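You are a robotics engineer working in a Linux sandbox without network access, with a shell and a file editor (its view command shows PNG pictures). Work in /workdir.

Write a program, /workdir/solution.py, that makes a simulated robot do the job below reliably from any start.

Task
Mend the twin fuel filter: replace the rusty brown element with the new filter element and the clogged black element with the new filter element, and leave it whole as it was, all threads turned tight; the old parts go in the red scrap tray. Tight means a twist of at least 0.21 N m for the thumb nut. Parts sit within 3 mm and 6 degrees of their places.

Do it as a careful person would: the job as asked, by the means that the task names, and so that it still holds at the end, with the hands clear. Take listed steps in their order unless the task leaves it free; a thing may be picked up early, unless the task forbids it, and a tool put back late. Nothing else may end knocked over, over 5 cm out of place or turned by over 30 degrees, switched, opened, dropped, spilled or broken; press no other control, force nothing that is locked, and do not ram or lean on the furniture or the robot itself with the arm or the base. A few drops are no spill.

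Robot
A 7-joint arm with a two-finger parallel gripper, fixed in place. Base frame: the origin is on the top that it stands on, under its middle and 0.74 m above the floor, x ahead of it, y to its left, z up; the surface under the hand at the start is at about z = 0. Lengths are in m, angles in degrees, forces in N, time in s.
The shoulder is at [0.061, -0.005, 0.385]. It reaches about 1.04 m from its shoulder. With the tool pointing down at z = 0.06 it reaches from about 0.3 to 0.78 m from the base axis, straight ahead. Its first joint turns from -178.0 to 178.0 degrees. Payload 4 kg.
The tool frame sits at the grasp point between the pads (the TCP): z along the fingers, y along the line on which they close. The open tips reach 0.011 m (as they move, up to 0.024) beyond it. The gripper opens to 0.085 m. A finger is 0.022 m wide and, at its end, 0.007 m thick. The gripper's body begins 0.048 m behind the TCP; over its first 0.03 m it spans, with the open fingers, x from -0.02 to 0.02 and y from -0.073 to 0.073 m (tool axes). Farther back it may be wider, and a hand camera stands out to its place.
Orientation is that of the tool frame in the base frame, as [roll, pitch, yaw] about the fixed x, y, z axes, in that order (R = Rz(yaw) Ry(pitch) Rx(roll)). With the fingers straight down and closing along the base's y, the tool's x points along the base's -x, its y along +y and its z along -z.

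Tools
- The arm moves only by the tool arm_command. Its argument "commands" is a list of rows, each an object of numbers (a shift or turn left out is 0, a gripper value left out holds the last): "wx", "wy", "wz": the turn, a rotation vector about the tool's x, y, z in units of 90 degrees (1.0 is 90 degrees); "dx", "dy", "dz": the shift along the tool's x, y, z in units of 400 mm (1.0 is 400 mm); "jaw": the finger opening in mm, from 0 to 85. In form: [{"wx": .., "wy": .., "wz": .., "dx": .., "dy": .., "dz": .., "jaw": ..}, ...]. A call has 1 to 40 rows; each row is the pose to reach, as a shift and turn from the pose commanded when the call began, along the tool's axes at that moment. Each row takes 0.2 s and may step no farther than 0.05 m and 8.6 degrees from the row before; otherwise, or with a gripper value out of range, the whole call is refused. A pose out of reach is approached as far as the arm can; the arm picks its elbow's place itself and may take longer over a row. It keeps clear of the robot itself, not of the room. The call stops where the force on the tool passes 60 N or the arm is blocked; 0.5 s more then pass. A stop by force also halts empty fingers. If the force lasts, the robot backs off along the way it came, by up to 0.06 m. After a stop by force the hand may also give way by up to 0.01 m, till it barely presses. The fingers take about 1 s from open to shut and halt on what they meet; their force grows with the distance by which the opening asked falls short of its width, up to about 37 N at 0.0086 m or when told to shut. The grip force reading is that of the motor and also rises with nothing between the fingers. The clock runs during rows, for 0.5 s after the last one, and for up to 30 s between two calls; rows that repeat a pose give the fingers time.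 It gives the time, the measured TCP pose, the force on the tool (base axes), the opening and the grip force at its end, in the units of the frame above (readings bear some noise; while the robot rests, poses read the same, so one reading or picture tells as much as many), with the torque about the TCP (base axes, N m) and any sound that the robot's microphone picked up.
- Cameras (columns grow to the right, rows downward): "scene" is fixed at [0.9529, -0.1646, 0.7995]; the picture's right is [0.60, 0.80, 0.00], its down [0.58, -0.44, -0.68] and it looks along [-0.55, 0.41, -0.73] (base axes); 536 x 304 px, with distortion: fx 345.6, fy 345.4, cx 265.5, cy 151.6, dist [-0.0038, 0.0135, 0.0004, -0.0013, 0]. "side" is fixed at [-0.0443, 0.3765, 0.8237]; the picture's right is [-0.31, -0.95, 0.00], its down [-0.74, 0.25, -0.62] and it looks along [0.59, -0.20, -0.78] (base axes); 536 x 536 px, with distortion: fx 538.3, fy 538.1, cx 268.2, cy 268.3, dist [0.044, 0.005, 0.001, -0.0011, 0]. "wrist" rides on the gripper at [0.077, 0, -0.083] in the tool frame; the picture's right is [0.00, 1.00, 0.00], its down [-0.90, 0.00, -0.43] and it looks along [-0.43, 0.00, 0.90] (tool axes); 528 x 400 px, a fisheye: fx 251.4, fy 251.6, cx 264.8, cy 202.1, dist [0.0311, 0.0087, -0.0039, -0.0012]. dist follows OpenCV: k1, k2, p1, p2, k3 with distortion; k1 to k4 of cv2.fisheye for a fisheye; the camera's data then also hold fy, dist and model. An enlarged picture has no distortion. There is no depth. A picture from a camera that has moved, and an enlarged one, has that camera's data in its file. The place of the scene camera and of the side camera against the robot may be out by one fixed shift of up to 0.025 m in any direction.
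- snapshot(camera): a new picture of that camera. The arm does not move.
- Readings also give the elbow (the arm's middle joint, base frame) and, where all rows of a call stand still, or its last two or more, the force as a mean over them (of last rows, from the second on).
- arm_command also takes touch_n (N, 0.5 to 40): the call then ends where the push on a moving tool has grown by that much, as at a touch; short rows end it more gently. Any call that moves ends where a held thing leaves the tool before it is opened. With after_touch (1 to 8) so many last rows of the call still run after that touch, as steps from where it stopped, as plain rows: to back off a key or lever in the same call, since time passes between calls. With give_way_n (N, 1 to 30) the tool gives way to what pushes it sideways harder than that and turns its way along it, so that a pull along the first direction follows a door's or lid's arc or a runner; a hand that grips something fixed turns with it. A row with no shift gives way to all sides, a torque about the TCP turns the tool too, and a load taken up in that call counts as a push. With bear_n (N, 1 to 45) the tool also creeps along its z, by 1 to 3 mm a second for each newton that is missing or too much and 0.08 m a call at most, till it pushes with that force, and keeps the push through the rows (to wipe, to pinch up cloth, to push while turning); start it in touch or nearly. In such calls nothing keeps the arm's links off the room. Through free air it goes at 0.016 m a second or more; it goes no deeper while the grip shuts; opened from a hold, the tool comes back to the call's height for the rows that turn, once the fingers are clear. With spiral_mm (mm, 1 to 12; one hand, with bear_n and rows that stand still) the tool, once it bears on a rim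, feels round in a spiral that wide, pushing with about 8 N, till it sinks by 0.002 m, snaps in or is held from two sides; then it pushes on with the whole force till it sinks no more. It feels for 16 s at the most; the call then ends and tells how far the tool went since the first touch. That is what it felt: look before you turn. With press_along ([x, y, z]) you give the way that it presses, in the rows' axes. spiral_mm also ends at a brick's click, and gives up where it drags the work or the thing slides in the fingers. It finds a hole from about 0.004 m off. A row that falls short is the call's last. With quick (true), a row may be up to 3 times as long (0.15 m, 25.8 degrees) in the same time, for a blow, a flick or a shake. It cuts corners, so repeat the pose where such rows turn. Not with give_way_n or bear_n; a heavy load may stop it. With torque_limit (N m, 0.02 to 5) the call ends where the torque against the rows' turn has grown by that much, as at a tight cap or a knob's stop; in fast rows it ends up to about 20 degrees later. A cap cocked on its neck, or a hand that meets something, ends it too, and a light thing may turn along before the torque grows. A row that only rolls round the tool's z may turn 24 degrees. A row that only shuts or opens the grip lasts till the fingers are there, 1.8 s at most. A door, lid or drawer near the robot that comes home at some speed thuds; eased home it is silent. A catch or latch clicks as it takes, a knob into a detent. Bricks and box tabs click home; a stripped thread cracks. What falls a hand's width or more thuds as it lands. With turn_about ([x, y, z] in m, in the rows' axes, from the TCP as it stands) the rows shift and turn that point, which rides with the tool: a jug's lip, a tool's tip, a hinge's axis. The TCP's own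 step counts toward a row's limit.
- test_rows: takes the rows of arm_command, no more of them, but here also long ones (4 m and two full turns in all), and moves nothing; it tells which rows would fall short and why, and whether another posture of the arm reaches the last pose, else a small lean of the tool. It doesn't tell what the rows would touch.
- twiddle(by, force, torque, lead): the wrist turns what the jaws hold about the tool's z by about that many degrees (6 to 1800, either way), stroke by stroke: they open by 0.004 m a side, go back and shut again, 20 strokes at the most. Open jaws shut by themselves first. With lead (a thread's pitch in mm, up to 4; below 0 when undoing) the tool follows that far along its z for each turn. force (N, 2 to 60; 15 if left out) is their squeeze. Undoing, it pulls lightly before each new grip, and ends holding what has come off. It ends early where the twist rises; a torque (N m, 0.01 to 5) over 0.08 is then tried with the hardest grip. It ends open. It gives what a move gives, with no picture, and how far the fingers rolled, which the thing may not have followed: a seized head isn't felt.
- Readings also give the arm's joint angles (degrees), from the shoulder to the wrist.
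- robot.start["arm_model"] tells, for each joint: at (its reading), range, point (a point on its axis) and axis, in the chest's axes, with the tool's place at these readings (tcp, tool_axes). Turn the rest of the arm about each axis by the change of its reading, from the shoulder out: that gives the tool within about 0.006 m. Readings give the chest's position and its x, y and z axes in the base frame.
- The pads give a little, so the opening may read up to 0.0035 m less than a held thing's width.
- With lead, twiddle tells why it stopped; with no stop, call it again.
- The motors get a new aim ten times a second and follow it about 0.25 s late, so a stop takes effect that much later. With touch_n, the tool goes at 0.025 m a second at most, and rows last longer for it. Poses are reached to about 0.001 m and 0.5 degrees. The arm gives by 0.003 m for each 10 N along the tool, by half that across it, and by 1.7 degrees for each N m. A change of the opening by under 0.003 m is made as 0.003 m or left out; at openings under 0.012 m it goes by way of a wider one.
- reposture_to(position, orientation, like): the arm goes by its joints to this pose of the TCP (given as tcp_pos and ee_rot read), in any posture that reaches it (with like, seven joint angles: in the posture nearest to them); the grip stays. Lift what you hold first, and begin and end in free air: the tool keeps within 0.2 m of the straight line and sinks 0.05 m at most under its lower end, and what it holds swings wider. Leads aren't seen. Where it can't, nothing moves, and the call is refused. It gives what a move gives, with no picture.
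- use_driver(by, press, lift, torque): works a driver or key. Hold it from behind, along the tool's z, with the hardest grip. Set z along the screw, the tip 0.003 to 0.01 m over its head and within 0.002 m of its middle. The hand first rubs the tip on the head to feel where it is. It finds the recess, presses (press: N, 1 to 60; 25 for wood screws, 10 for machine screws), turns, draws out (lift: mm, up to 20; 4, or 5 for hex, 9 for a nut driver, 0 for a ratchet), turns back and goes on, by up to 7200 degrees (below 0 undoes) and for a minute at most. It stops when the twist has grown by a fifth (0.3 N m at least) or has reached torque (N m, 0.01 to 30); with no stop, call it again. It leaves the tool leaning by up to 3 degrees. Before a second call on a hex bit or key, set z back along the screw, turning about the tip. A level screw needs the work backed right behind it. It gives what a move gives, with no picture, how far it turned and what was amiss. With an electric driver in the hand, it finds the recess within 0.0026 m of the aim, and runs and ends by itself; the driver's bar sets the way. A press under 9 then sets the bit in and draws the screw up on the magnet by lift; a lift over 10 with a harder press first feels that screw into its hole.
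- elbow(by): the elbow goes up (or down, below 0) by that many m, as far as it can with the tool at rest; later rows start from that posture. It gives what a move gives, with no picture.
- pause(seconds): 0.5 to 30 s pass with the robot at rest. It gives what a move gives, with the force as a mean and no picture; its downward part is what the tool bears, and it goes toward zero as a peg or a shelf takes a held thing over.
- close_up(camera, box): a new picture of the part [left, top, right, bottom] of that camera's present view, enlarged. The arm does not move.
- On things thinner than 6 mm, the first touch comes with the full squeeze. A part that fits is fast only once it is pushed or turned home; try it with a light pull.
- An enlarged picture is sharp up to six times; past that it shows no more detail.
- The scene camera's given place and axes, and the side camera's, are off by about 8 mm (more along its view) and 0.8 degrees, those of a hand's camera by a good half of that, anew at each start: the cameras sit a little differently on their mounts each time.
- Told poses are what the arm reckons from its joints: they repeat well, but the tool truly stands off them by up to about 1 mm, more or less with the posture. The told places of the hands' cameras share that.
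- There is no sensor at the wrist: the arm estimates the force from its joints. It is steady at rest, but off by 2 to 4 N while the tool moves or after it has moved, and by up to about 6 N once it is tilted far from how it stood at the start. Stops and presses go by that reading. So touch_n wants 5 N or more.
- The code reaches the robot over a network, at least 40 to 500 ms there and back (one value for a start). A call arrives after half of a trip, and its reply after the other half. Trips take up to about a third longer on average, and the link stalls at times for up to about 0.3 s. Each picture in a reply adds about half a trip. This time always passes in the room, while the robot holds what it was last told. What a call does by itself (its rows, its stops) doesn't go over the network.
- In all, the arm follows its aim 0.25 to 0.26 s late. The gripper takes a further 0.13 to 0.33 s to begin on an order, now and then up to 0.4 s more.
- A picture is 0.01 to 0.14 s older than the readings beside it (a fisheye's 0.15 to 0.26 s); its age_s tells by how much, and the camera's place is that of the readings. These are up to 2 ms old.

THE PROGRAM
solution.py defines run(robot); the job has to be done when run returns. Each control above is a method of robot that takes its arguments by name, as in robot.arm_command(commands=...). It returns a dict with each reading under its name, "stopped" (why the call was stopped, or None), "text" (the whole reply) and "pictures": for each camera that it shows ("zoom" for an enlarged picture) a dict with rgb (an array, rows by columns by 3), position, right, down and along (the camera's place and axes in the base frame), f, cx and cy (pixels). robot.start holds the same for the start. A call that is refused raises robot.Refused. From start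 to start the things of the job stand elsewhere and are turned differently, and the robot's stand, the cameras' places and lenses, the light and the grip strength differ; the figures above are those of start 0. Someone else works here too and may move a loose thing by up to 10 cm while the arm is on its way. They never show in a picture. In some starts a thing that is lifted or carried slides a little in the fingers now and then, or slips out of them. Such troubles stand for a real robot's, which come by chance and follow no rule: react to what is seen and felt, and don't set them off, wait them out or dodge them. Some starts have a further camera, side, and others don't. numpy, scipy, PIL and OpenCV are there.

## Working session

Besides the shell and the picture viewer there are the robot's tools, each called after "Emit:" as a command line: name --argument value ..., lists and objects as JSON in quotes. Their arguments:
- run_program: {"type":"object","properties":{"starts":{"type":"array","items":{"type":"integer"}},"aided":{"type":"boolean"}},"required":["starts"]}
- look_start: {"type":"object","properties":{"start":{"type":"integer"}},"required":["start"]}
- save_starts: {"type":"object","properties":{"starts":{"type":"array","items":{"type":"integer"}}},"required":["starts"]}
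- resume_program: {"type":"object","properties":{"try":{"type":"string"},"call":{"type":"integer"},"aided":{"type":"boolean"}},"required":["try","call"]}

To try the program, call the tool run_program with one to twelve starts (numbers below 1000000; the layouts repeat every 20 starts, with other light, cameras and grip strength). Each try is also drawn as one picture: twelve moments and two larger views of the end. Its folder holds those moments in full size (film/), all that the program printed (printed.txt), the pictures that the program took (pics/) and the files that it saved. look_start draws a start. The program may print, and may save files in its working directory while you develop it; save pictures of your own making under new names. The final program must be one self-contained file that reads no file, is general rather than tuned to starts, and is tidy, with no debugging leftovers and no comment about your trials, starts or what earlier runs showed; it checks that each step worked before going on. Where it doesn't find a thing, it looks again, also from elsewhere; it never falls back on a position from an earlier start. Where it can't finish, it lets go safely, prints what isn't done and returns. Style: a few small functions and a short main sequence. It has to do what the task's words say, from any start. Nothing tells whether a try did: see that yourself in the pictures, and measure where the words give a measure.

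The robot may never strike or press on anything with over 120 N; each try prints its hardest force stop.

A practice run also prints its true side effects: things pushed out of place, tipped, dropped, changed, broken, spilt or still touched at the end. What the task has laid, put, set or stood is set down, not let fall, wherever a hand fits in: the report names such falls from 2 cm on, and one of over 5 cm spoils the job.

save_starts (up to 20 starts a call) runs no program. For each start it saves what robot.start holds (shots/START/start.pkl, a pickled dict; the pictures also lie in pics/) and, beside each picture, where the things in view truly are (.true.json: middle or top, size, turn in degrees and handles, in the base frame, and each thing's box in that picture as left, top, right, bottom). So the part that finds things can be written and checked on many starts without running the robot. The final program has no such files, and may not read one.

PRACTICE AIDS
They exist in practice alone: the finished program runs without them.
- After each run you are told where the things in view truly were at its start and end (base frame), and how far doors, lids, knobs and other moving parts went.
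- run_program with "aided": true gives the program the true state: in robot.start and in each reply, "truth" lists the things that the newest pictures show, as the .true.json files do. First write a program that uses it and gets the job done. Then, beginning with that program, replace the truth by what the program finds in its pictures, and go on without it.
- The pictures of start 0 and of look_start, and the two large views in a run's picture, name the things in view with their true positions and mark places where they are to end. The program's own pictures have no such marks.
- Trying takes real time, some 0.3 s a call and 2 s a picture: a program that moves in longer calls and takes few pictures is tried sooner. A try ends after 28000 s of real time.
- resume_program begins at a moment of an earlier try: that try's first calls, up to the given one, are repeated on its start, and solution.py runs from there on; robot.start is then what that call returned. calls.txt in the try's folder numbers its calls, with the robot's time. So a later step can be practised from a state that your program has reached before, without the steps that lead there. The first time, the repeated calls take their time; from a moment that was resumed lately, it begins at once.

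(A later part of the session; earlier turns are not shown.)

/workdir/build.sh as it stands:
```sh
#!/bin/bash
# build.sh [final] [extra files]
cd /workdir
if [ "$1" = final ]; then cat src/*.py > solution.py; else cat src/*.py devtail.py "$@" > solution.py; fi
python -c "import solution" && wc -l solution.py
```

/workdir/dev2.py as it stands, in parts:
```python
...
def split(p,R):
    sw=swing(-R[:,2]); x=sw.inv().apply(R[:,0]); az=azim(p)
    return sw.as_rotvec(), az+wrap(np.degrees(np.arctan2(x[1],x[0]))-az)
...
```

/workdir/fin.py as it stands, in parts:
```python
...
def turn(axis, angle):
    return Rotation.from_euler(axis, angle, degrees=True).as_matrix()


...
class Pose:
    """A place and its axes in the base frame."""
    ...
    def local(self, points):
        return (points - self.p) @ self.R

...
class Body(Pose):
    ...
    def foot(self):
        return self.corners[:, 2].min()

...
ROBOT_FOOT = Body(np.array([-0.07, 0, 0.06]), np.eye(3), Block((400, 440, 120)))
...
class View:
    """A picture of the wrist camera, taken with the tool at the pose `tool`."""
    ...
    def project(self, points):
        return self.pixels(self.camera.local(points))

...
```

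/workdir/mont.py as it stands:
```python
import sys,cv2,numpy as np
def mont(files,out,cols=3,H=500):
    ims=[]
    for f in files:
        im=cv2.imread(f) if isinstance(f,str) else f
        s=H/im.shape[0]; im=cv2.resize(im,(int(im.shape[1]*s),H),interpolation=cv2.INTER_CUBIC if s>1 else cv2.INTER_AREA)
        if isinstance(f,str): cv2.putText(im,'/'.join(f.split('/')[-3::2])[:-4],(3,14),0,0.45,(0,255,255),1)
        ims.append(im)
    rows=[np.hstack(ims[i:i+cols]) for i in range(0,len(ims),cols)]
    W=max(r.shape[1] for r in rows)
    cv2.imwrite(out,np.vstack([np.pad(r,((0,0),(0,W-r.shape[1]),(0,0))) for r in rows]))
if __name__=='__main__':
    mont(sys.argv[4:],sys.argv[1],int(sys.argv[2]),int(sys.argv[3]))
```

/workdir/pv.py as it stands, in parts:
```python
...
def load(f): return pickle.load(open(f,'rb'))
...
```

Emit:
run_program --starts '[1004,2005,3007,4008,5009,6010,7011,8013,9014,10016,11018,12019]' --aided false

```text
start 1004: the program ran to its end; ended at 954 s after 500 calls; force stops 0; side effects: none; picture: runs/032_start1004/film.png
truly, at the start (base frame, m): clamp bar middle [0.43, 0.205, 0.155], turned 0.0 degrees; new filter element middle [0.268, 0.349, 0.042], turned 135.0 degrees; filter bowl middle [0.384, 0.205, 0.134], turned 0.0 degrees; new filter element middle [0.25, 0.25, 0.044], turned 176.0 degrees; filter bowl middle [0.476, 0.205, 0.134], turned 0.0 degrees; thumb nut middle [0.384, 0.205, 0.167], turned 0.0 degrees; thumb nut middle [0.476, 0.205, 0.167], turned 0.0 degrees; rusty brown element middle [0.384, 0.205, 0.094], turned 0.0 degrees; clogged black element middle [0.476, 0.205, 0.094], turned 0.0 degrees; scrap top [0.675, 0.28, 0.016], turned 0.0 degrees; twin filter head middle [0.43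, 0.205, 0.095], turned 0.0 degrees; filter board middle [0.43, 0.245, 0.007], turned 0.0 degrees
truly, at the end (base frame, m): clamp bar middle [0.43, 0.205, 0.155], turned 0.0 degrees; new filter element middle [0.476, 0.205, 0.094], turned 134.0 degrees; filter bowl middle [0.384, 0.205, 0.133], turned 0.0 degrees; new filter element middle [0.384, 0.205, 0.094], turned -163.0 degrees; filter bowl middle [0.476, 0.205, 0.133], turned 0.0 degrees; thumb nut middle [0.384, 0.204, 0.167], turned 73.0 degrees; thumb nut middle [0.476, 0.205, 0.167], turned 69.0 degrees; rusty brown element middle [0.621, 0.3, 0.046], turned 75.0 degrees; clogged black element middle [0.674, 0.26, 0.046], turned -45.0 degrees; scrap top [0.675, 0.28, 0.016], turned 0.0 degrees; red scrap tray middle [0.675, 0.28, 0.026], turned 0.0 degrees; twin filter head middle [0.43, 0.205, 0.095], turned 0.0 degrees; filter board middle [0.43, 0.245, 0.007], turned 0.0 degrees; leaflet middle [0.448, 0.543, 0.133], turned -9.0 degrees

start 2005: the program ran to its end; ended at 1002 s after 501 calls; force stops 0; side effects: none; picture: runs/032_start2005/film.png
truly, at the start (base frame, m): clamp bar middle [0.484, -0.124, 0.155], turned -45.0 degrees; new filter element middle [0.491, 0.108, 0.042], turned 171.0 degrees; filter bowl middle [0.452, -0.091, 0.134], turned -45.0 degrees; new filter element middle [0.552, -0.017, 0.042], turned 88.0 degrees; filter bowl middle [0.517, -0.156, 0.134], turned -45.0 degrees; thumb nut middle [0.452, -0.091, 0.167], turned -45.0 degrees; thumb nut middle [0.517, -0.156, 0.167], turned -45.0 degrees; rusty brown element middle [0.452, -0.091, 0.094], turned -45.0 degrees; clogged black element middle [0.517, -0.156, 0.094], turned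 -45.0 degrees; scrap top [0.711, -0.244, 0.016], turned -45.0 degrees; twin filter head middle [0.484, -0.124, 0.095], turned -45.0 degrees; leaflet middle [0.744, 0.112, 0.133], turned -45.0 degrees; filter board middle [0.513, -0.096, 0.007], turned -45.0 degrees
truly, at the end (base frame, m): clamp bar middle [0.483, -0.124, 0.155], turned -45.0 degrees; new filter element middle [0.516, -0.157, 0.094], turned 156.0 degrees; filter bowl middle [0.451, -0.092, 0.133], turned -45.0 degrees; new filter element middle [0.451, -0.092, 0.094], turned -168.0 degrees; filter bowl middle [0.517, -0.157, 0.133], turned -45.0 degrees; thumb nut middle [0.451, -0.091, 0.167], turned 3.0 degrees; thumb nut middle [0.516, -0.156, 0.167], turned 35.0 degrees; rusty brown element middle [0.689, -0.193, 0.046], turned 30.0 degrees; clogged black element middle [0.694, -0.255, 0.046], turned 0.0 degrees; scrap top [0.71, -0.244, 0.016], turned -45.0 degrees; red scrap tray middle [0.71, -0.244, 0.026], turned -45.0 degrees; twin filter head middle [0.483, -0.124, 0.095], turned -45.0 degrees; filter board middle [0.512, -0.096, 0.007], turned -45.0 degrees; leaflet middle [0.744, 0.112, 0.133], turned -45.0 degrees

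start 3007: the program ran to its end; ended at 955 s after 382 calls; force stops 0; side effects: tf new1 is still touched; picture: runs/032_start3007/film.png
truly, at the start (base frame, m): clamp bar middle [0.38, 0.255, 0.155], turned 0.0 degrees; new filter element middle [0.272, 0.408, 0.042], turned 10.0 degrees; filter bowl middle [0.334, 0.255, 0.134], turned 0.0 degrees; new filter element middle [0.146, 0.299, 0.044], turned 37.0 degrees; filter bowl middle [0.426, 0.255, 0.134], turned 0.0 degrees; thumb nut middle [0.334, 0.255, 0.167], turned 0.0 degrees; thumb nut middle [0.426, 0.255, 0.167], turned 0.0 degrees; rusty brown element middle [0.334, 0.255, 0.094], turned 0.0 degrees; clogged black element middle [0.426, 0.255, 0.094], turned 0.0 degrees; scrap top [0.625, 0.33, 0.016], turned 0.0 degrees; twin filter head middle [0.38, 0.255, 0.095], turned 0.0 degrees
truly, at the end (base frame, m): clamp bar middle [0.551, 0.086, 0.004], turned -29.0 degrees; new filter element middle [0.334, 0.255, 0.094], turned 71.0 degrees; filter bowl middle [0.331, 0.095, 0.018], turned -28.0 degrees; new filter element middle [0.126, 0.233, 0.049], turned -59.0 degrees; filter bowl middle [0.43, 0.096, 0.018], turned -14.0 degrees; thumb nut middle [0.54, 0.212, 0.021], turned 75.0 degrees; thumb nut middle [0.6, 0.212, 0.021], turned 138.0 degrees; rusty brown element middle [0.572, 0.356, 0.046], turned 76.0 degrees; clogged black element middle [0.623, 0.31, 0.046], turned 54.0 degrees; scrap top [0.624, 0.341, 0.016], turned 1.0 degrees
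The first bowl slipped from the fingers and has to be picked up again
Stopped, as the second new element is not to be seen. Not done: fit the second new element; fit the first bowl; fit the second bowl; fit the clamp bar; tighten the first thumb nut; tighten the second thumb nut; check on the first old element; check on the second old element

start 4008: the program ran to its end; ended at 1065 s after 526 calls; force stops 0; side effects: none; picture: runs/032_start4008/film.png
truly, at the start (base frame, m): clamp bar middle [0.484, -0.124, 0.155], turned -45.0 degrees; new filter element middle [0.33, 0.035, 0.044], turned -52.0 degrees; filter bowl middle [0.452, -0.091, 0.134], turned -45.0 degrees; new filter element middle [0.377, 0.252, 0.038], turned 146.0 degrees; filter bowl middle [0.517, -0.156, 0.134], turned -45.0 degrees; thumb nut middle [0.452, -0.091, 0.167], turned -45.0 degrees; thumb nut middle [0.517, -0.156, 0.167], turned -45.0 degrees; rusty brown element middle [0.452, -0.091, 0.094], turned -45.0 degrees; clogged black element middle [0.517, -0.156, 0.094], turned -45.0 degrees; scrap top [0.711, -0.244, 0.016], turned -45.0 degrees
truly, at the end (base frame, m): clamp bar middle [0.484, -0.125, 0.155], turned -45.0 degrees; new filter element middle [0.451, -0.091, 0.094], turned -37.0 degrees; filter bowl middle [0.451, -0.091, 0.133], turned -46.0 degrees; new filter element middle [0.516, -0.156, 0.094], turned 179.0 degrees; filter bowl middle [0.516, -0.157, 0.133], turned -30.0 degrees; thumb nut middle [0.451, -0.092, 0.167], turned 1.0 degrees; thumb nut middle [0.516, -0.157, 0.167], turned 34.0 degrees; rusty brown element middle [0.687, -0.191, 0.046], turned 30.0 degrees; clogged black element middle [0.695, -0.255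, 0.046], turned 0.0 degrees; scrap top [0.711, -0.244, 0.016], turned -45.0 degrees; red scrap tray middle [0.711, -0.244, 0.026], turned -45.0 degrees; leaflet middle [0.768, 0.013, 0.133], turned -45.0 degrees; twin filter head middle [0.484, -0.124, 0.095], turned -45.0 degrees; filter board middle [0.513, -0.096, 0.007], turned -45.0 degrees

start 5009: the program ran to its end; ended at 1002 s after 505 calls; force stops 0; side effects: none; picture: runs/032_start5009/film.png
truly, at the start (base frame, m): clamp bar middle [0.48, 0.205, 0.155], turned 0.0 degrees; new filter element middle [0.538, 0.309, 0.042], turned 154.0 degrees; filter bowl middle [0.434, 0.205, 0.134], turned 0.0 degrees; new filter element middle [0.269, 0.231, 0.044], turned 39.0 degrees; filter bowl middle [0.526, 0.205, 0.134], turned 0.0 degrees; thumb nut middle [0.434, 0.205, 0.167], turned 0.0 degrees; thumb nut middle [0.526, 0.205, 0.167], turned 0.0 degrees; rusty brown element middle [0.434, 0.205, 0.094], turned 0.0 degrees; clogged black element middle [0.526, 0.205, 0.094], turned 0.0 degrees; scrap top [0.725, 0.28, 0.016], turned 0.0 degrees
truly, at the end (base frame, m): clamp bar middle [0.479, 0.204, 0.155], turned 0.0 degrees; new filter element middle [0.527, 0.203, 0.094], turned 94.0 degrees; filter bowl middle [0.434, 0.203, 0.133], turned 0.0 degrees; new filter element middle [0.435, 0.203, 0.094], turned 68.0 degrees; filter bowl middle [0.527, 0.204, 0.133], turned 1.0 degrees; thumb nut middle [0.434, 0.204, 0.167], turned 66.0 degrees; thumb nut middle [0.526, 0.204, 0.167], turned 111.0 degrees; rusty brown element middle [0.672, 0.3, 0.046], turned 77.0 degrees; clogged black element middle [0.723, 0.258, 0.046], turned -15.0 degrees; scrap top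 [0.725, 0.28, 0.016], turned 0.0 degrees; red scrap tray middle [0.725, 0.28, 0.026], turned 0.0 degrees; twin filter head middle [0.48, 0.204, 0.095], turned 0.0 degrees; filter board middle [0.48, 0.245, 0.007], turned 0.0 degrees

start 6010: the program ran to its end; ended at 1069 s after 544 calls; force stops 0; side effects: none; picture: runs/032_start6010/film.png
truly, at the start (base frame, m): clamp bar middle [0.48, 0.255, 0.155], turned 0.0 degrees; new filter element middle [0.487, 0.348, 0.042], turned 180.0 degrees; filter bowl middle [0.434, 0.255, 0.134], turned 0.0 degrees; new filter element middle [0.223, 0.428, 0.042], turned -170.0 degrees; filter bowl middle [0.526, 0.255, 0.134], turned 0.0 degrees; thumb nut middle [0.434, 0.255, 0.167], turned 0.0 degrees; thumb nut middle [0.526, 0.255, 0.167], turned 0.0 degrees; rusty brown element middle [0.434, 0.255, 0.094], turned 0.0 degrees; clogged black element middle [0.526, 0.255, 0.094], turned 0.0 degrees; scrap top [0.725, 0.33, 0.016], turned 0.0 degrees
truly, at the end (base frame, m): clamp bar middle [0.481, 0.255, 0.155], turned 0.0 degrees; new filter element middle [0.527, 0.254, 0.094], turned 151.0 degrees; filter bowl middle [0.434, 0.254, 0.133], turned -1.0 degrees; new filter element middle [0.434, 0.254, 0.094], turned -156.0 degrees; filter bowl middle [0.527, 0.254, 0.133], turned -1.0 degrees; thumb nut middle [0.434, 0.255, 0.167], turned 60.0 degrees; thumb nut middle [0.526, 0.254, 0.167], turned 108.0 degrees; rusty brown element middle [0.67, 0.351, 0.046], turned 75.0 degrees; clogged black element middle [0.723, 0.31, 0.046], turned -119.0 degrees; scrap top [0.725, 0.33, 0.016], turned 0.0 degrees; red scrap tray middle [0.725, 0.33, 0.026], turned 0.0 degrees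; twin filter head middle [0.48, 0.255, 0.095], turned 0.0 degrees; leaflet middle [0.596, 0.575, 0.133], turned -6.0 degrees; filter board middle [0.48, 0.295, 0.007], turned 0.0 degrees

start 7011: the program ran to its end; ended at 989 s after 544 calls; force stops 0; side effects: none; picture: runs/032_start7011/film.png
truly, at the start (base frame, m): clamp bar middle [0.48, 0.255, 0.155], turned 0.0 degrees; new filter element middle [0.225, 0.281, 0.044], turned 148.0 degrees; filter bowl middle [0.434, 0.255, 0.134], turned 0.0 degrees; new filter element middle [0.439, 0.385, 0.042], turned -70.0 degrees; filter bowl middle [0.526, 0.255, 0.134], turned 0.0 degrees; thumb nut middle [0.434, 0.255, 0.167], turned 0.0 degrees; thumb nut middle [0.526, 0.255, 0.167], turned 0.0 degrees; rusty brown element middle [0.434, 0.255, 0.094], turned 0.0 degrees; clogged black element middle [0.526, 0.255, 0.094], turned 0.0 degrees; scrap top [0.725, 0.33, 0.016], turned 0.0 degrees
truly, at the end (base frame, m): clamp bar middle [0.48, 0.254, 0.155], turned 0.0 degrees; new filter element middle [0.527, 0.254, 0.094], turned 28.0 degrees; filter bowl middle [0.434, 0.254, 0.133], turned 0.0 degrees; new filter element middle [0.435, 0.254, 0.094], turned -115.0 degrees; filter bowl middle [0.527, 0.254, 0.133], turned 0.0 degrees; thumb nut middle [0.435, 0.254, 0.167], turned 3.0 degrees; thumb nut middle [0.527, 0.254, 0.167], turned 86.0 degrees; rusty brown element middle [0.72, 0.312, 0.046], turned 71.0 degrees; clogged black element middle [0.673, 0.349, 0.046], turned -104.0 degrees; scrap top [0.725, 0.33, 0.016], turned 0.0 degrees; red scrap tray middle [0.725, 0.33, 0.026], turned 0.0 degrees; twin filter head middle [0.481, 0.254, 0.095], turned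 0.0 degrees; filter board middle [0.48, 0.295, 0.007], turned 0.0 degrees

start 8013: the program ran to its end; ended at 1159 s after 616 calls; force stops 0; side effects: none; picture: runs/032_start8013/film.png
truly, at the start (base frame, m): clamp bar middle [0.484, -0.124, 0.155], turned -45.0 degrees; new filter element middle [0.399, 0.081, 0.043], turned 41.0 degrees; filter bowl middle [0.452, -0.091, 0.134], turned -45.0 degrees; new filter element middle [0.347, -0.036, 0.044], turned -108.0 degrees; filter bowl middle [0.517, -0.156, 0.133], turned -45.0 degrees; thumb nut middle [0.452, -0.091, 0.167], turned -45.0 degrees; thumb nut middle [0.517, -0.156, 0.167], turned -45.0 degrees; rusty brown element middle [0.452, -0.091, 0.094], turned -45.0 degrees; clogged black element middle [0.517, -0.156, 0.094], turned -45.0 degrees; scrap top [0.711, -0.244, 0.016], turned -45.0 degrees; leaflet middle [0.644, 0.148, 0.133], turned -48.0 degrees
truly, at the end (base frame, m): clamp bar middle [0.483, -0.124, 0.155], turned -45.0 degrees; new filter element middle [0.516, -0.156, 0.094], turned -34.0 degrees; filter bowl middle [0.451, -0.091, 0.133], turned -55.0 degrees; new filter element middle [0.45, -0.091, 0.094], turned -95.0 degrees; filter bowl middle [0.516, -0.156, 0.133], turned -76.0 degrees; thumb nut middle [0.451, -0.091, 0.167], turned 11.0 degrees; thumb nut middle [0.516, -0.156, 0.167], turned -144.0 degrees; rusty brown element middle [0.689, -0.194, 0.046], turned 31.0 degrees; clogged black element middle [0.697, -0.258, 0.046], turned 15.0 degrees; scrap top [0.71, -0.244, 0.016], turned -45.0 degrees; red scrap tray middle [0.71, -0.244, 0.026], turned -45.0 degrees; twin filter head middle [0.484, -0.124, 0.095], turned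 -45.0 degrees; filter board middle [0.512, -0.096, 0.007], turned -45.0 degrees
The first thumb nut slipped from the fingers and has to be picked up again
The first new element slipped from the fingers and has to be picked up again
The second bowl slipped from the fingers and has to be picked up again

start 9014: the program ran to its end; ended at 1031 s after 549 calls; force stops 0; side effects: none; picture: runs/032_start9014/film.png
truly, at the start (base frame, m): clamp bar middle [0.43, 0.205, 0.155], turned 0.0 degrees; new filter element middle [0.208, 0.26, 0.044], turned -48.0 degrees; filter bowl middle [0.384, 0.205, 0.134], turned 0.0 degrees; new filter element middle [0.108, 0.348, 0.042], turned -19.0 degrees; filter bowl middle [0.476, 0.205, 0.134], turned 0.0 degrees; thumb nut middle [0.384, 0.205, 0.167], turned 0.0 degrees; thumb nut middle [0.476, 0.205, 0.167], turned 0.0 degrees; rusty brown element middle [0.384, 0.205, 0.094], turned 0.0 degrees; clogged black element middle [0.476, 0.205, 0.094], turned 0.0 degrees; scrap top [0.675, 0.28, 0.016], turned 0.0 degrees; twin filter head middle [0.43, 0.205, 0.095], turned 0.0 degrees; filter board middle [0.43, 0.245, 0.007], turned 0.0 degrees; leaflet middle [0.487, 0.549, 0.133], turned -8.0 degrees
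truly, at the end (base frame, m): clamp bar middle [0.429, 0.206, 0.155], turned 0.0 degrees; new filter element middle [0.384, 0.206, 0.094], turned -47.0 degrees; filter bowl middle [0.383, 0.206, 0.133], turned -1.0 degrees; new filter element middle [0.476, 0.205, 0.094], turned -79.0 degrees; filter bowl middle [0.476, 0.206, 0.133], turned 4.0 degrees; thumb nut middle [0.384, 0.206, 0.167], turned 69.0 degrees; thumb nut middle [0.476, 0.206, 0.167], turned 52.0 degrees; rusty brown element middle [0.622, 0.301, 0.046], turned 75.0 degrees; clogged black element middle [0.717, 0.269, 0.046], turned 58.0 degrees; scrap top [0.675, 0.28, 0.016], turned 0.0 degrees; red scrap tray middle [0.675, 0.28, 0.026], turned 0.0 degrees; twin filter head middle [0.43, 0.206, 0.095], turned 0.0 degrees; leaflet middle [0.487, 0.549, 0.133], turned -8.0 degrees; filter board middle [0.43, 0.245, 0.007], turned 0.0 degrees
The clamp bar slipped from the fingers and has to be picked up again

start 10016: the program ran to its end; ended at 1082 s after 526 calls; force stops 0; side effects: none; picture: runs/032_start10016/film.png
truly, at the start (base frame, m): clamp bar middle [0.484, -0.124, 0.155], turned -45.0 degrees; new filter element middle [0.524, 0.02, 0.042], turned 155.0 degrees; filter bowl middle [0.452, -0.091, 0.134], turned -45.0 degrees; new filter element middle [0.362, 0.202, 0.042], turned -138.0 degrees; filter bowl middle [0.517, -0.156, 0.134], turned -45.0 degrees; thumb nut middle [0.452, -0.091, 0.167], turned -45.0 degrees; thumb nut middle [0.517, -0.156, 0.167], turned -45.0 degrees; rusty brown element middle [0.452, -0.091, 0.094], turned -45.0 degrees; clogged black element middle [0.517, -0.156, 0.094], turned -45.0 degrees; scrap top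 [0.711, -0.244, 0.016], turned -45.0 degrees; twin filter head middle [0.484, -0.124, 0.095], turned -45.0 degrees; filter board middle [0.513, -0.096, 0.007], turned -45.0 degrees
truly, at the end (base frame, m): clamp bar middle [0.485, -0.123, 0.155], turned -45.0 degrees; new filter element middle [0.452, -0.091, 0.094], turned -131.0 degrees; filter bowl middle [0.452, -0.091, 0.133], turned -47.0 degrees; new filter element middle [0.516, -0.156, 0.094], turned -139.0 degrees; filter bowl middle [0.516, -0.156, 0.133], turned -46.0 degrees; thumb nut middle [0.452, -0.091, 0.167], turned 6.0 degrees; thumb nut middle [0.517, -0.156, 0.167], turned 25.0 degrees; rusty brown element middle [0.69, -0.192, 0.046], turned 30.0 degrees; clogged black element middle [0.694, -0.261, 0.046], turned 12.0 degrees; scrap top [0.713, -0.242, 0.016], turned -45.0 degrees; red scrap tray middle [0.713, -0.242, 0.026], turned -45.0 degrees; twin filter head middle [0.485, -0.124, 0.095], turned -45.0 degrees; filter board middle [0.513, -0.096, 0.007], turned -45.0 degrees

start 11018: the program ran to its end; ended at 1040 s after 501 calls; force stops 0; side effects: none; picture: runs/032_start11018/film.png
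truly, at the start (base frame, m): clamp bar middle [0.48, 0.255, 0.155], turned 0.0 degrees; new filter element middle [0.457, 0.405, 0.042], turned 129.0 degrees; filter bowl middle [0.434, 0.255, 0.134], turned 0.0 degrees; new filter element middle [0.321, 0.296, 0.044], turned 74.0 degrees; filter bowl middle [0.526, 0.255, 0.134], turned 0.0 degrees; thumb nut middle [0.434, 0.255, 0.167], turned 0.0 degrees; thumb nut middle [0.526, 0.255, 0.167], turned 0.0 degrees; rusty brown element middle [0.434, 0.255, 0.094], turned 0.0 degrees; clogged black element middle [0.526, 0.255, 0.094], turned 0.0 degrees; scrap top [0.725, 0.33, 0.016], turned 0.0 degrees; twin filter head middle [0.48, 0.255, 0.095], turned 0.0 degrees; filter board middle [0.48, 0.295, 0.007], turned 0.0 degrees
truly, at the end (base frame, m): clamp bar middle [0.479, 0.254, 0.155], turned 0.0 degrees; new filter element middle [0.525, 0.255, 0.094], turned -110.0 degrees; filter bowl middle [0.433, 0.255, 0.133], turned 0.0 degrees; new filter element middle [0.433, 0.255, 0.094], turned 119.0 degrees; filter bowl middle [0.526, 0.255, 0.133], turned -1.0 degrees; thumb nut middle [0.433, 0.255, 0.167], turned 66.0 degrees; thumb nut middle [0.525, 0.255, 0.167], turned 67.0 degrees; rusty brown element middle [0.673, 0.35, 0.046], turned 75.0 degrees; clogged black element middle [0.724, 0.312, 0.046], turned 1.0 degrees; scrap top [0.725, 0.33, 0.016], turned 0.0 degrees; red scrap tray middle [0.725, 0.33, 0.026], turned 0.0 degrees; twin filter head middle [0.479, 0.255, 0.095], turned 0.0 degrees; filter board middle [0.48, 0.295, 0.007], turned 0.0 degrees; leaflet middle [0.543, 0.606, 0.133], turned 6.0 degrees

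start 12019: the program ran to its end; ended at 1040 s after 507 calls; force stops 0; side effects: none; picture: runs/032_start12019/film.png
truly, at the start (base frame, m): clamp bar middle [0.43, 0.255, 0.155], turned 0.0 degrees; new filter element middle [0.383, 0.424, 0.042], turned 54.0 degrees; filter bowl middle [0.384, 0.255, 0.134], turned 0.0 degrees; new filter element middle [0.178, 0.285, 0.044], turned -93.0 degrees; filter bowl middle [0.476, 0.255, 0.134], turned 0.0 degrees; thumb nut middle [0.384, 0.255, 0.167], turned 0.0 degrees; thumb nut middle [0.476, 0.255, 0.167], turned 0.0 degrees; rusty brown element middle [0.384, 0.255, 0.094], turned 0.0 degrees; clogged black element middle [0.476, 0.255, 0.094], turned 0.0 degrees; scrap top [0.675, 0.33, 0.016], turned 0.0 degrees; twin filter head middle [0.43, 0.255, 0.095], turned 0.0 degrees; filter board middle [0.43, 0.295, 0.007], turned 0.0 degrees
truly, at the end (base frame, m): clamp bar middle [0.428, 0.256, 0.155], turned 0.0 degrees; new filter element middle [0.382, 0.256, 0.094], turned 67.0 degrees; filter bowl middle [0.382, 0.255, 0.133], turned -2.0 degrees; new filter element middle [0.475, 0.255, 0.094], turned 145.0 degrees; filter bowl middle [0.474, 0.256, 0.133], turned -2.0 degrees; thumb nut middle [0.383, 0.255, 0.167], turned 34.0 degrees; thumb nut middle [0.475, 0.255, 0.167], turned 105.0 degrees; rusty brown element middle [0.625, 0.35, 0.046], turned 90.0 degrees; clogged black element middle [0.672, 0.312, 0.046], turned 48.0 degrees; scrap top [0.677, 0.33, 0.016], turned 0.0 degrees; red scrap tray middle [0.677, 0.33, 0.026], turned 0.0 degrees; twin filter head middle [0.429, 0.255, 0.095], turned 0.0 degrees; filter board middle [0.43, 0.295, 0.007],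 turned 0.0 degrees; leaflet middle [0.477, 0.598, 0.133], turned 0.0 degrees
```

View /workdir/runs/032_start3007/film.png

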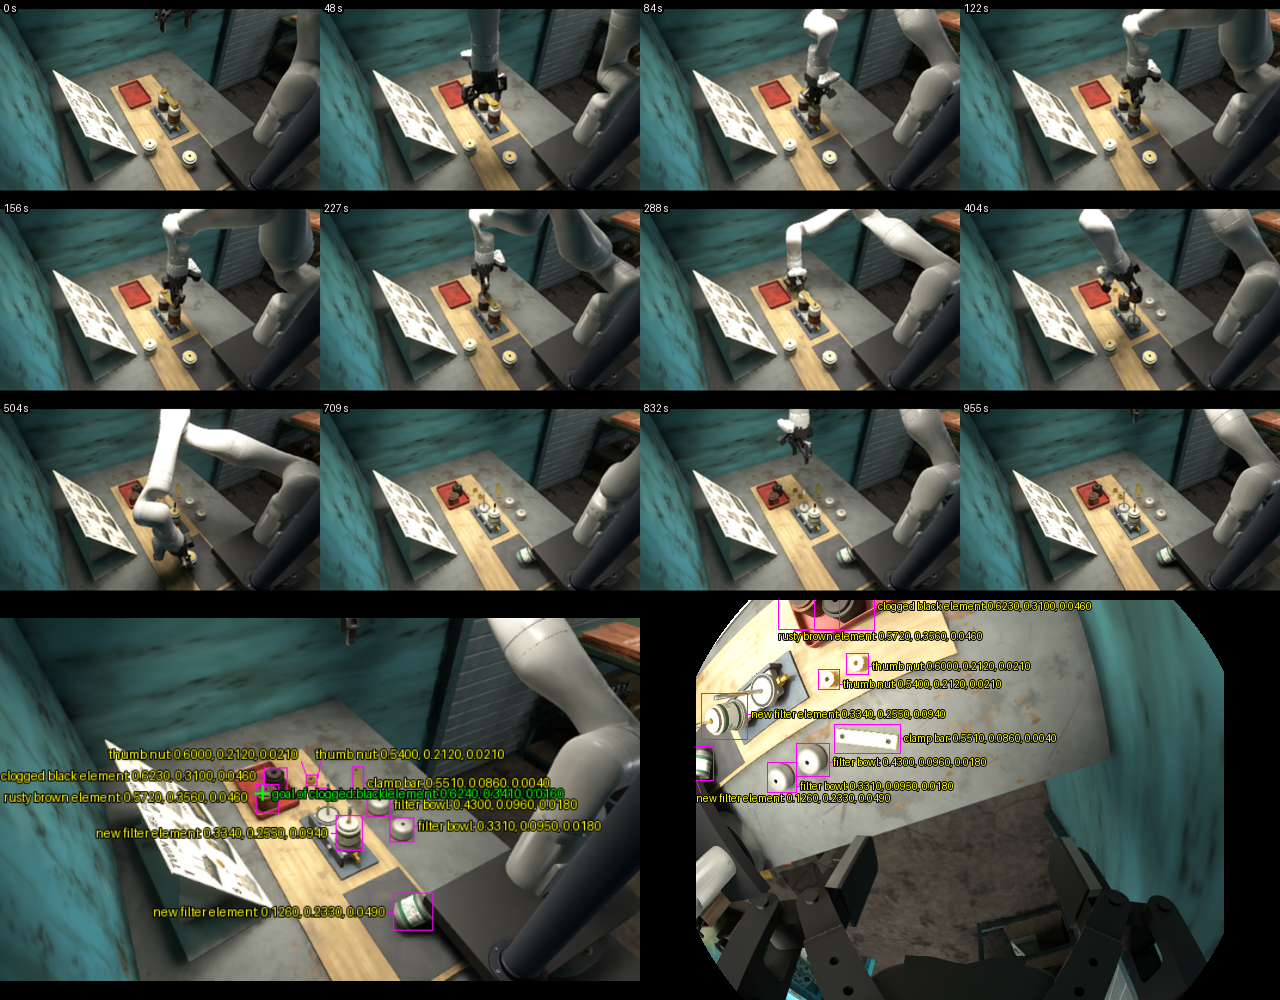

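```bash
cd /workdir && python - <<'EOF'
import json,glob,numpy as np
fs=sorted(glob.glob('runs/032_start3007/pics/*_zoom.json'))
calls=[l.split() for l in open('runs/032_start3007/calls.txt') if 'close_up' in l]
print(len(fs),len(calls))
for f,c in list(zip(fs,calls))[54:]:
    j=json.load(open(f)); p=np.array(j['position']); a=np.array(j['along']); hit=p+a*(0.05-p[2])/a[2]
    print(f.split('/')[-1][:3],c[0],c[1],np.round(p,2),np.round(hit[:2],2),int(j['f']))
EOF
```

```text
146 146
296 256 520.2 [0.25 0.35 0.38] [0.1  0.33] 426
297 257 528.0 [0.25 0.35 0.38] [0.1  0.33] 788
298 258 529.0 [0.25 0.35 0.38] [0.1  0.33] 1388
301 260 535.1 [0.04 0.4  0.38] [0.17 0.31] 427
302 261 543.6 [0.04 0.4  0.38] [0.17 0.31] 1163
303 262 544.8 [0.04 0.4  0.38] [0.17 0.31] 1202
304 263 546.0 [0.04 0.4  0.38] [0.17 0.31] 1429
306 265 551.8 [0.16 0.47 0.38] [0.01 0.41] 425
308 267 563.0 [-0.06  0.46  0.38] [0.09 0.41] 427
309 268 568.7 [-0.06  0.46  0.38] [0.09 0.41] 1226
312 270 574.7 [0.17 0.29 0.38] [0.02 0.22] 446
313 271 584.0 [0.17 0.29 0.38] [0.02 0.22] 1074
314 272 585.0 [0.17 0.29 0.38] [0.02 0.22] 1112
322 278 598.7 [-0.07  0.29  0.38] [0.08 0.23] 444
323 279 607.5 [-0.07  0.29  0.38] [0.08 0.23] 755
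324 280 608.6 [-0.07  0.29  0.38] [0.08 0.23] 753
326 282 615.2 [0.39 0.41 0.38] [0.23 0.43] 424
327 283 623.1 [0.39 0.41 0.38] [0.23 0.43] 1288
328 284 624.0 [0.39 0.41 0.38] [0.23 0.43] 1229
329 285 625.0 [0.39 0.41 0.38] [0.23 0.43] 879
332 287 630.9 [0.19 0.51 0.38] [0.3  0.39] 425
333 288 638.9 [0.19 0.51 0.38] [0.3  0.39] 1420
334 289 639.8 [0.19 0.51 0.38] [0.3  0.39] 1463
335 290 640.8 [0.19 0.51 0.38] [0.3  0.39] 1392
337 292 647.3 [0.38 0.14 0.38] [0.23 0.21] 426
338 293 657.9 [0.38 0.14 0.38] [0.23 0.21] 873
339 294 659.0 [0.38 0.14 0.38] [0.23 0.21] 874
340 295 660.1 [0.38 0.14 0.38] [0.23 0.21] 1457
341 296 661.1 [0.38 0.14 0.38] [0.23 0.21] 1061
342 297 662.2 [0.38 0.14 0.38] [0.23 0.21] 1314
345 299 668.2 [0.23 0.3  0.38] [0.29 0.16] 427
346 300 679.4 [0.23 0.3  0.38] [0.29 0.16] 850
347 301 680.4 [0.23 0.3  0.38] [0.29 0.16] 1041
352 305 687.7 [-0.1   0.31  0.41] [0.01 0.18] 569
353 306 699.5 [-0.1   0.31  0.41] [0.01 0.18] 1094
354 307 700.5 [-0.1   0.31  0.41] [0.01 0.18] 1333
357 309 708.7 [ 0.07 -0.34  0.38] [ 0.04 -0.18] 529
359 311 724.3 [ 0.34 -0.12  0.38] [0.29 0.03] 439
360 312 731.6 [ 0.34 -0.12  0.38] [0.29 0.03] 1408
361 313 732.7 [ 0.34 -0.12  0.38] [0.29 0.03] 1280
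363 315 738.7 [0.35 0.11 0.38] [ 0.29 -0.04] 440
364 316 746.0 [0.35 0.11 0.38] [ 0.29 -0.04] 915
366 317 747.0 [0.35 0.11 0.38] [ 0.29 -0.04] 1060
367 318 748.1 [0.35 0.11 0.38] [ 0.29 -0.04] 972
368 319 749.2 [0.35 0.11 0.38] [ 0.29 -0.04] 986
370 321 754.5 [0.61 0.37 0.38] [0.46 0.44] 429
371 322 764.1 [0.61 0.37 0.38] [0.46 0.44] 906
372 323 765.2 [0.61 0.37 0.38] [0.46 0.44] 754
373 324 766.3 [0.61 0.37 0.38] [0.46 0.44] 1021
374 325 767.3 [0.61 0.37 0.38] [0.46 0.44] 1078
375 326 768.3 [0.61 0.37 0.38] [0.46 0.44] 1192
377 328 774.4 [0.45 0.53 0.38] [0.52 0.39] 426
378 329 784.4 [0.45 0.53 0.38] [0.52 0.39] 1123
379 330 785.6 [0.45 0.53 0.38] [0.52 0.39] 1182
381 331 786.6 [0.45 0.53 0.38] [0.52 0.39] 1455
382 332 787.8 [0.45 0.53 0.38] [0.52 0.39] 1299
383 333 789.0 [0.45 0.53 0.38] [0.52 0.39] 1309
385 335 795.8 [0.58 0.11 0.38] [0.47 0.23] 426
386 336 809.3 [0.58 0.11 0.38] [0.47 0.23] 1168
387 337 810.4 [0.58 0.11 0.38] [0.47 0.23] 1304
388 338 811.6 [0.58 0.11 0.38] [0.47 0.23] 1451
389 339 812.7 [0.58 0.11 0.38] [0.47 0.23] 1529
391 341 819.0 [0.49 0.31 0.38] [0.5  0.15] 428
392 342 832.4 [0.49 0.31 0.38] [0.5  0.15] 1023
394 343 833.6 [0.49 0.31 0.38] [0.5  0.15] 830
396 345 840.4 [ 0.54 -0.11  0.38] [0.49 0.04] 427
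397 346 848.8 [ 0.54 -0.11  0.38] [0.49 0.04] 1447
399 348 854.9 [0.54 0.1  0.38] [ 0.49 -0.04] 424
400 349 862.4 [0.54 0.1  0.38] [ 0.49 -0.04] 1085
402 351 867.6 [0.72 0.29 0.38] [0.59 0.39] 339
403 352 875.1 [0.72 0.29 0.38] [0.59 0.39] 1165
404 353 876.2 [0.72 0.29 0.38] [0.59 0.39] 1112
406 354 877.2 [0.72 0.29 0.38] [0.59 0.39] 1156
407 355 878.3 [0.72 0.29 0.38] [0.59 0.39] 1059
408 356 879.5 [0.72 0.29 0.38] [0.59 0.39] 1080
410 358 885.5 [0.61 0.46 0.38] [0.64 0.31] 345
411 359 892.8 [0.61 0.46 0.38] [0.64 0.31] 918
412 360 893.9 [0.61 0.46 0.38] [0.64 0.31] 1177
413 361 895.0 [0.61 0.46 0.38] [0.64 0.31] 1490
414 362 896.1 [0.61 0.46 0.38] [0.64 0.31] 956
416 364 902.5 [0.77 0.09 0.38] [0.68 0.22] 410
417 365 909.8 [0.77 0.09 0.38] [0.68 0.22] 1503
418 366 910.8 [0.77 0.09 0.38] [0.68 0.22] 1514
419 367 911.8 [0.77 0.09 0.38] [0.68 0.22] 1670
421 369 917.9 [0.71 0.3  0.38] [0.7  0.14] 408
422 370 924.8 [0.71 0.3  0.38] [0.7  0.14] 775
424 371 925.9 [0.71 0.3  0.38] [0.7  0.14] 998
425 372 926.9 [0.71 0.3  0.38] [0.7  0.14] 926
426 373 927.9 [0.71 0.3  0.38] [0.7  0.14] 935
428 375 934.2 [ 0.77 -0.11  0.38] [0.72 0.04] 424
430 377 945.6 [0.77 0.11 0.38] [ 0.71 -0.04] 421
431 378 952.2 [0.77 0.11 0.38] [ 0.71 -0.04] 891
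```

```bash
cd /workdir && sed -n 244,258p runs/032_start3007/calls.txt && python - <<'EOF'
import json,glob,numpy as np
from mont import mont
fs=sorted(glob.glob('runs/032_start3007/pics/*_zoom.json'))
for f in fs[50:55]:
    j=json.load(open(f)); print(f[-13:],j['position'],j['along'])
P='runs/032_start3007/pics/'
mont([f.replace('json','png') for f in fs[52:55]]+[P+'297_zoom.png',P+'313_zoom.png',P+'323_zoom.png',P+'337_zoom.png',P+'338_zoom.png'],'my/f3007.png',4,330)
EOF
```

```text
244 499.3 s close_up
245 501.4 s arm_command
246 504.4 s arm_command
247 504.4 s close_up
248 506.6 s arm_command
249 508.1 s arm_command
250 509.2 s arm_command
251 510.3 s arm_command
252 513.5 s arm_command
253 513.5 s close_up
254 516.0 s arm_command
255 520.1 s arm_command
256 520.2 s close_up
257 528.0 s close_up
258 529.0 s close_up
281_zoom.json [0.408, 0.3703, 0.2123] [-0.4112, -0.6517, -0.6373]
283_zoom.json [0.1843, 0.4324, 0.1615] [-0.2136, -0.7437, -0.6335]
287_zoom.json [0.1784, 0.4073, 0.1071] [-0.2185, -0.7395, -0.6367]
293_zoom.json [0.1134, 0.4337, 0.1615] [0.1868, -0.7501, -0.6344]
296_zoom.json [0.2538, 0.3458, 0.3831] [-0.4286, -0.0548, -0.9019]
```

View /workdir/my/f3007.png

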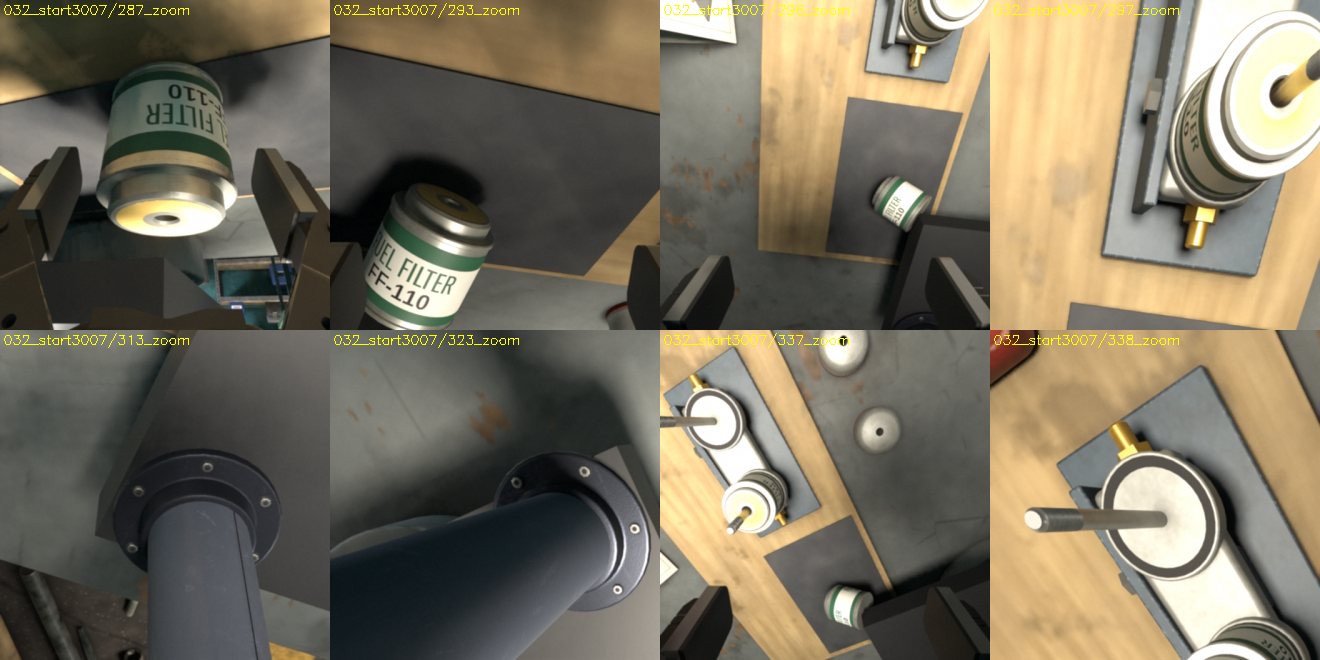

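```bash
cd /workdir && cat > x_probe.py <<'EOF'


def run(robot):
    def show(tag, r):
        print(tag, r["clock"], r["tcp_pos"], r["ee_rot"], "F", r["wrist_force"], "w", r["width"], r["finger_force"], r["stopped"], r["joint angles"])
    def shot():
        s = robot.snapshot(camera="wrist")
        print("   ", [(np.round(t["centre"], 4).tolist(), t["tilt"]) for t in s["truth"] if "new" in t["name"]])
    show("start", robot.start)
    shot()
    r = robot.arm_command(commands=[{"jaw": 51.5}])
    show("grip", r); print(r["text"][-400:])
    shot()
    show("open", robot.arm_command(commands=[{"jaw": 74}]))
    shot()
EOF
cat src/*.py x_probe.py > solution.py
```

```text
(no output)
```

Emit:
resume_program --try "032_start3007" --call 248 --aided true

```text
start 3007: the program ran to its end; ended at 510 s after 5 calls; force stops 0; side effects: none; picture: runs/033_start3007/film.png
truly, at the start (base frame, m): clamp bar middle [0.38, 0.255, 0.155], turned 0.0 degrees; new filter element middle [0.272, 0.408, 0.042], turned 10.0 degrees; filter bowl middle [0.334, 0.255, 0.134], turned 0.0 degrees; new filter element middle [0.146, 0.299, 0.044], turned 37.0 degrees; filter bowl middle [0.426, 0.255, 0.134], turned 0.0 degrees; thumb nut middle [0.334, 0.255, 0.167], turned 0.0 degrees; thumb nut middle [0.426, 0.255, 0.167], turned 0.0 degrees; rusty brown element middle [0.334, 0.255, 0.094], turned 0.0 degrees; clogged black element middle [0.426, 0.255, 0.094], turned 0.0 degrees; scrap top [0.625, 0.33, 0.016], turned 0.0 degrees; twin filter head middle [0.38, 0.255, 0.095], turned 0.0 degrees
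truly, at the end (base frame, m): clamp bar middle [0.551, 0.086, 0.004], turned -29.0 degrees; new filter element middle [0.334, 0.255, 0.094], turned 71.0 degrees; filter bowl middle [0.331, 0.095, 0.018], turned -28.0 degrees; new filter element middle [0.146, 0.299, 0.044], turned 37.0 degrees; filter bowl middle [0.43, 0.096, 0.018], turned -14.0 degrees; thumb nut middle [0.54, 0.212, 0.021], turned 75.0 degrees; thumb nut middle [0.6, 0.212, 0.021], turned 138.0 degrees; rusty brown element middle [0.572, 0.35, 0.046], turned 76.0 degrees; clogged black element middle [0.623, 0.312, 0.046], turned 60.0 degrees; scrap top [0.625, 0.33, 0.016], turned 0.0 degrees; filter board middle [0.38, 0.295, 0.007], turned 0.0 degrees; twin filter head middle [0.38, 0.254, 0.095], turned 0.0 degrees; leaflet middle [0.483, 0.581, 0.133], turned 6.0 degrees
start 506.6 [0.1487, 0.3072, 0.0662] [179.8, 25.0, 73.7] F [-2.0, 1.8, -1.2] w 0.0739 0.1 None [38.2, 75.0, -62.0, 104.2, 57.7, 73.5, -53.1]
    [([0.334, 0.255, 0.094], 0), ([0.146, 0.299, 0.044], 0)]
grip 508.5 [0.1489, 0.3074, 0.0662] [179.8, 25.0, 73.7] F [-1.8, 1.9, -1.0] w 0.055 17.1 None [38.2, 75.0, -62.0, 104.2, 57.7, 73.5, -53.1]
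t: [179.8, 25.0, 73.7]
wrist_force: [-1.8, 1.9, -1.0]
mean force: [-1.99, 1.8, -1.08]
torque: [-0.14, -0.29, 0.02]
width: 0.055
finger_force: 17.1
joint angles: [38.2, 75.0, -62.0, 104.2, 57.7, 73.5, -53.1]
elbow: [0.3841, 0.2441, 0.4991]
joints allow a turn about the tool's z of: [220.0, -240.0]
chest position: [0.0, -0.0001, 0.3848]
chest axes: [[1.0, 0.0, 0.0], [0.0, 1.0, 0.0], [0.0, 0.0, 1.0]]
    [([0.334, 0.255, 0.094], 0), ([0.146, 0.299, 0.044], 0)]
open 509.8 [0.1488, 0.3074, 0.0662] [179.8, 25.0, 73.7] F [-2.1, 1.8, -1.1] w 0.0739 0.0 None [38.2, 75.0, -62.0, 104.2, 57.7, 73.5, -53.1]
    [([0.334, 0.255, 0.094], 0), ([0.146, 0.299, 0.044], 0)]
```

```bash
cd /workdir && cat > x_probe.py <<'EOF'


def run(robot):
    def show(tag, r):
        print(tag, r["clock"], r["tcp_pos"], r["ee_rot"], "F", r["wrist_force"], "w", r["width"], r["finger_force"], r["stopped"], [l for l in r["text"].split("\n") if "heard" in l or "sound" in l])
    def shot():
        s = robot.snapshot(camera="wrist")
        print("   ", [(np.round(t["centre"], 4).tolist(), t["tilt"]) for t in s["truth"] if "new" in t["name"]])
    show("start", robot.start)
    shot()
    show("pause", robot.pause(seconds=1))
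    shot()
EOF
cat src/*.py x_probe.py > solution.py; grep -n "" runs/028_start207/calls.txt | sed -n 228,246p | cut -d: -f2
```

```text
228 545.6 s arm_command
229 546.0 s close_up
230 551.0 s arm_command
231 551.2 s close_up
232 553.8 s arm_command
233 557.0 s arm_command
234 557.3 s close_up
235 560.1 s arm_command
236 561.5 s arm_command
237 563.1 s arm_command
238 567.6 s arm_command
239 567.9 s close_up
240 569.2 s close_up
241 571.2 s arm_command
242 572.2 s arm_command
243 573.2 s arm_command
244 574.2 s arm_command
245 580.1 s arm_command
246 581.7 s arm_command
```

Emit:
resume_program --try "032_start3007" --call 249 --aided true

```text
start 3007: the program ran to its end; ended at 510 s after 3 calls; force stops 0; side effects: tf new1 is still touched; picture: runs/034_start3007/film.png
truly, at the start (base frame, m): clamp bar middle [0.38, 0.255, 0.155], turned 0.0 degrees; new filter element middle [0.272, 0.408, 0.042], turned 10.0 degrees; filter bowl middle [0.334, 0.255, 0.134], turned 0.0 degrees; new filter element middle [0.146, 0.299, 0.044], turned 37.0 degrees; filter bowl middle [0.426, 0.255, 0.134], turned 0.0 degrees; thumb nut middle [0.334, 0.255, 0.167], turned 0.0 degrees; thumb nut middle [0.426, 0.255, 0.167], turned 0.0 degrees; rusty brown element middle [0.334, 0.255, 0.094], turned 0.0 degrees; clogged black element middle [0.426, 0.255, 0.094], turned 0.0 degrees; scrap top [0.625, 0.33, 0.016], turned 0.0 degrees; twin filter head middle [0.38, 0.255, 0.095], turned 0.0 degrees
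truly, at the end (base frame, m): clamp bar middle [0.551, 0.086, 0.004], turned -29.0 degrees; new filter element middle [0.334, 0.255, 0.094], turned 71.0 degrees; filter bowl middle [0.331, 0.095, 0.018], turned -28.0 degrees; new filter element middle [0.125, 0.233, 0.049], turned -52.0 degrees; filter bowl middle [0.43, 0.096, 0.018], turned -14.0 degrees; thumb nut middle [0.54, 0.212, 0.021], turned 75.0 degrees; thumb nut middle [0.6, 0.212, 0.021], turned 138.0 degrees; rusty brown element middle [0.572, 0.35, 0.046], turned 76.0 degrees; clogged black element middle [0.623, 0.312, 0.046], turned 60.0 degrees; scrap top [0.625, 0.33, 0.016], turned 0.0 degrees; filter board middle [0.38, 0.296, 0.007], turned 0.0 degrees; twin filter head middle [0.379, 0.255, 0.095], turned 0.0 degrees; leaflet middle [0.483, 0.581, 0.133], turned 6.0 degrees
start 508.1 [0.1488, 0.3073, 0.0661] [179.9, 25.0, 73.7] F [-1.7, 0.8, -1.8] w 0.0512 0.1 stopped in row 1: the held thing left the tool; the commanded pose is now the measured one []
    [([0.334, 0.255, 0.094], 0), ([0.124, 0.234, 0.049], 124)]
pause 509.7 [0.1489, 0.3073, 0.0662] [179.8, 25.0, 73.7] F [-1.7, 0.9, -1.8] w 0.0512 0.1 None []
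    [([0.334, 0.255, 0.094], 0), ([0.125, 0.233, 0.049], 124)]
```

```bash
cd /workdir && ./build.sh final && cat > t40.py <<'EOF'
import sys, json, glob, cv2, numpy as np
from fin import *
from mont import mont
def load(f):
    j=json.load(open(f+'.json')); j['rgb']=cv2.imread(f+'.png')[...,::-1]
    return View(j, Pose(np.zeros(3), turn('x',180)))
def draw(v, bodies, s=1):
    im=cv2.resize(np.ascontiguousarray(v.rgb[...,::-1]).astype(np.uint8),None,fx=s,fy=s)
    for b in bodies:
        c=b.corners; L=b.shape.corners
        for i in range(8):
            for k in range(i):
                if (L[i]!=L[k]).sum()==1:
                    pts=np.linspace(c[i],c[k],40); ok=v.camera.local(pts)[:,2]>0.05
                    cv2.polylines(im,[(v.project(pts[ok])*s).astype(np.int32)],False,(0,255,255),2)
    return im
if __name__=='__main__':
    P='runs/032_start3007/pics/'
    ims=[draw(load(P+n),[ROBOT_FOOT]) for n in ('296_zoom','301_zoom','312_zoom','337_zoom','352_zoom','357_zoom')]
    ims=[(255*(im/255)**0.6).astype(np.uint8) for im in ims]
    mont(ims,'my/foot.png',3,400)
EOF
timeout 100 python t40.py
```

```text
1404 solution.py
```

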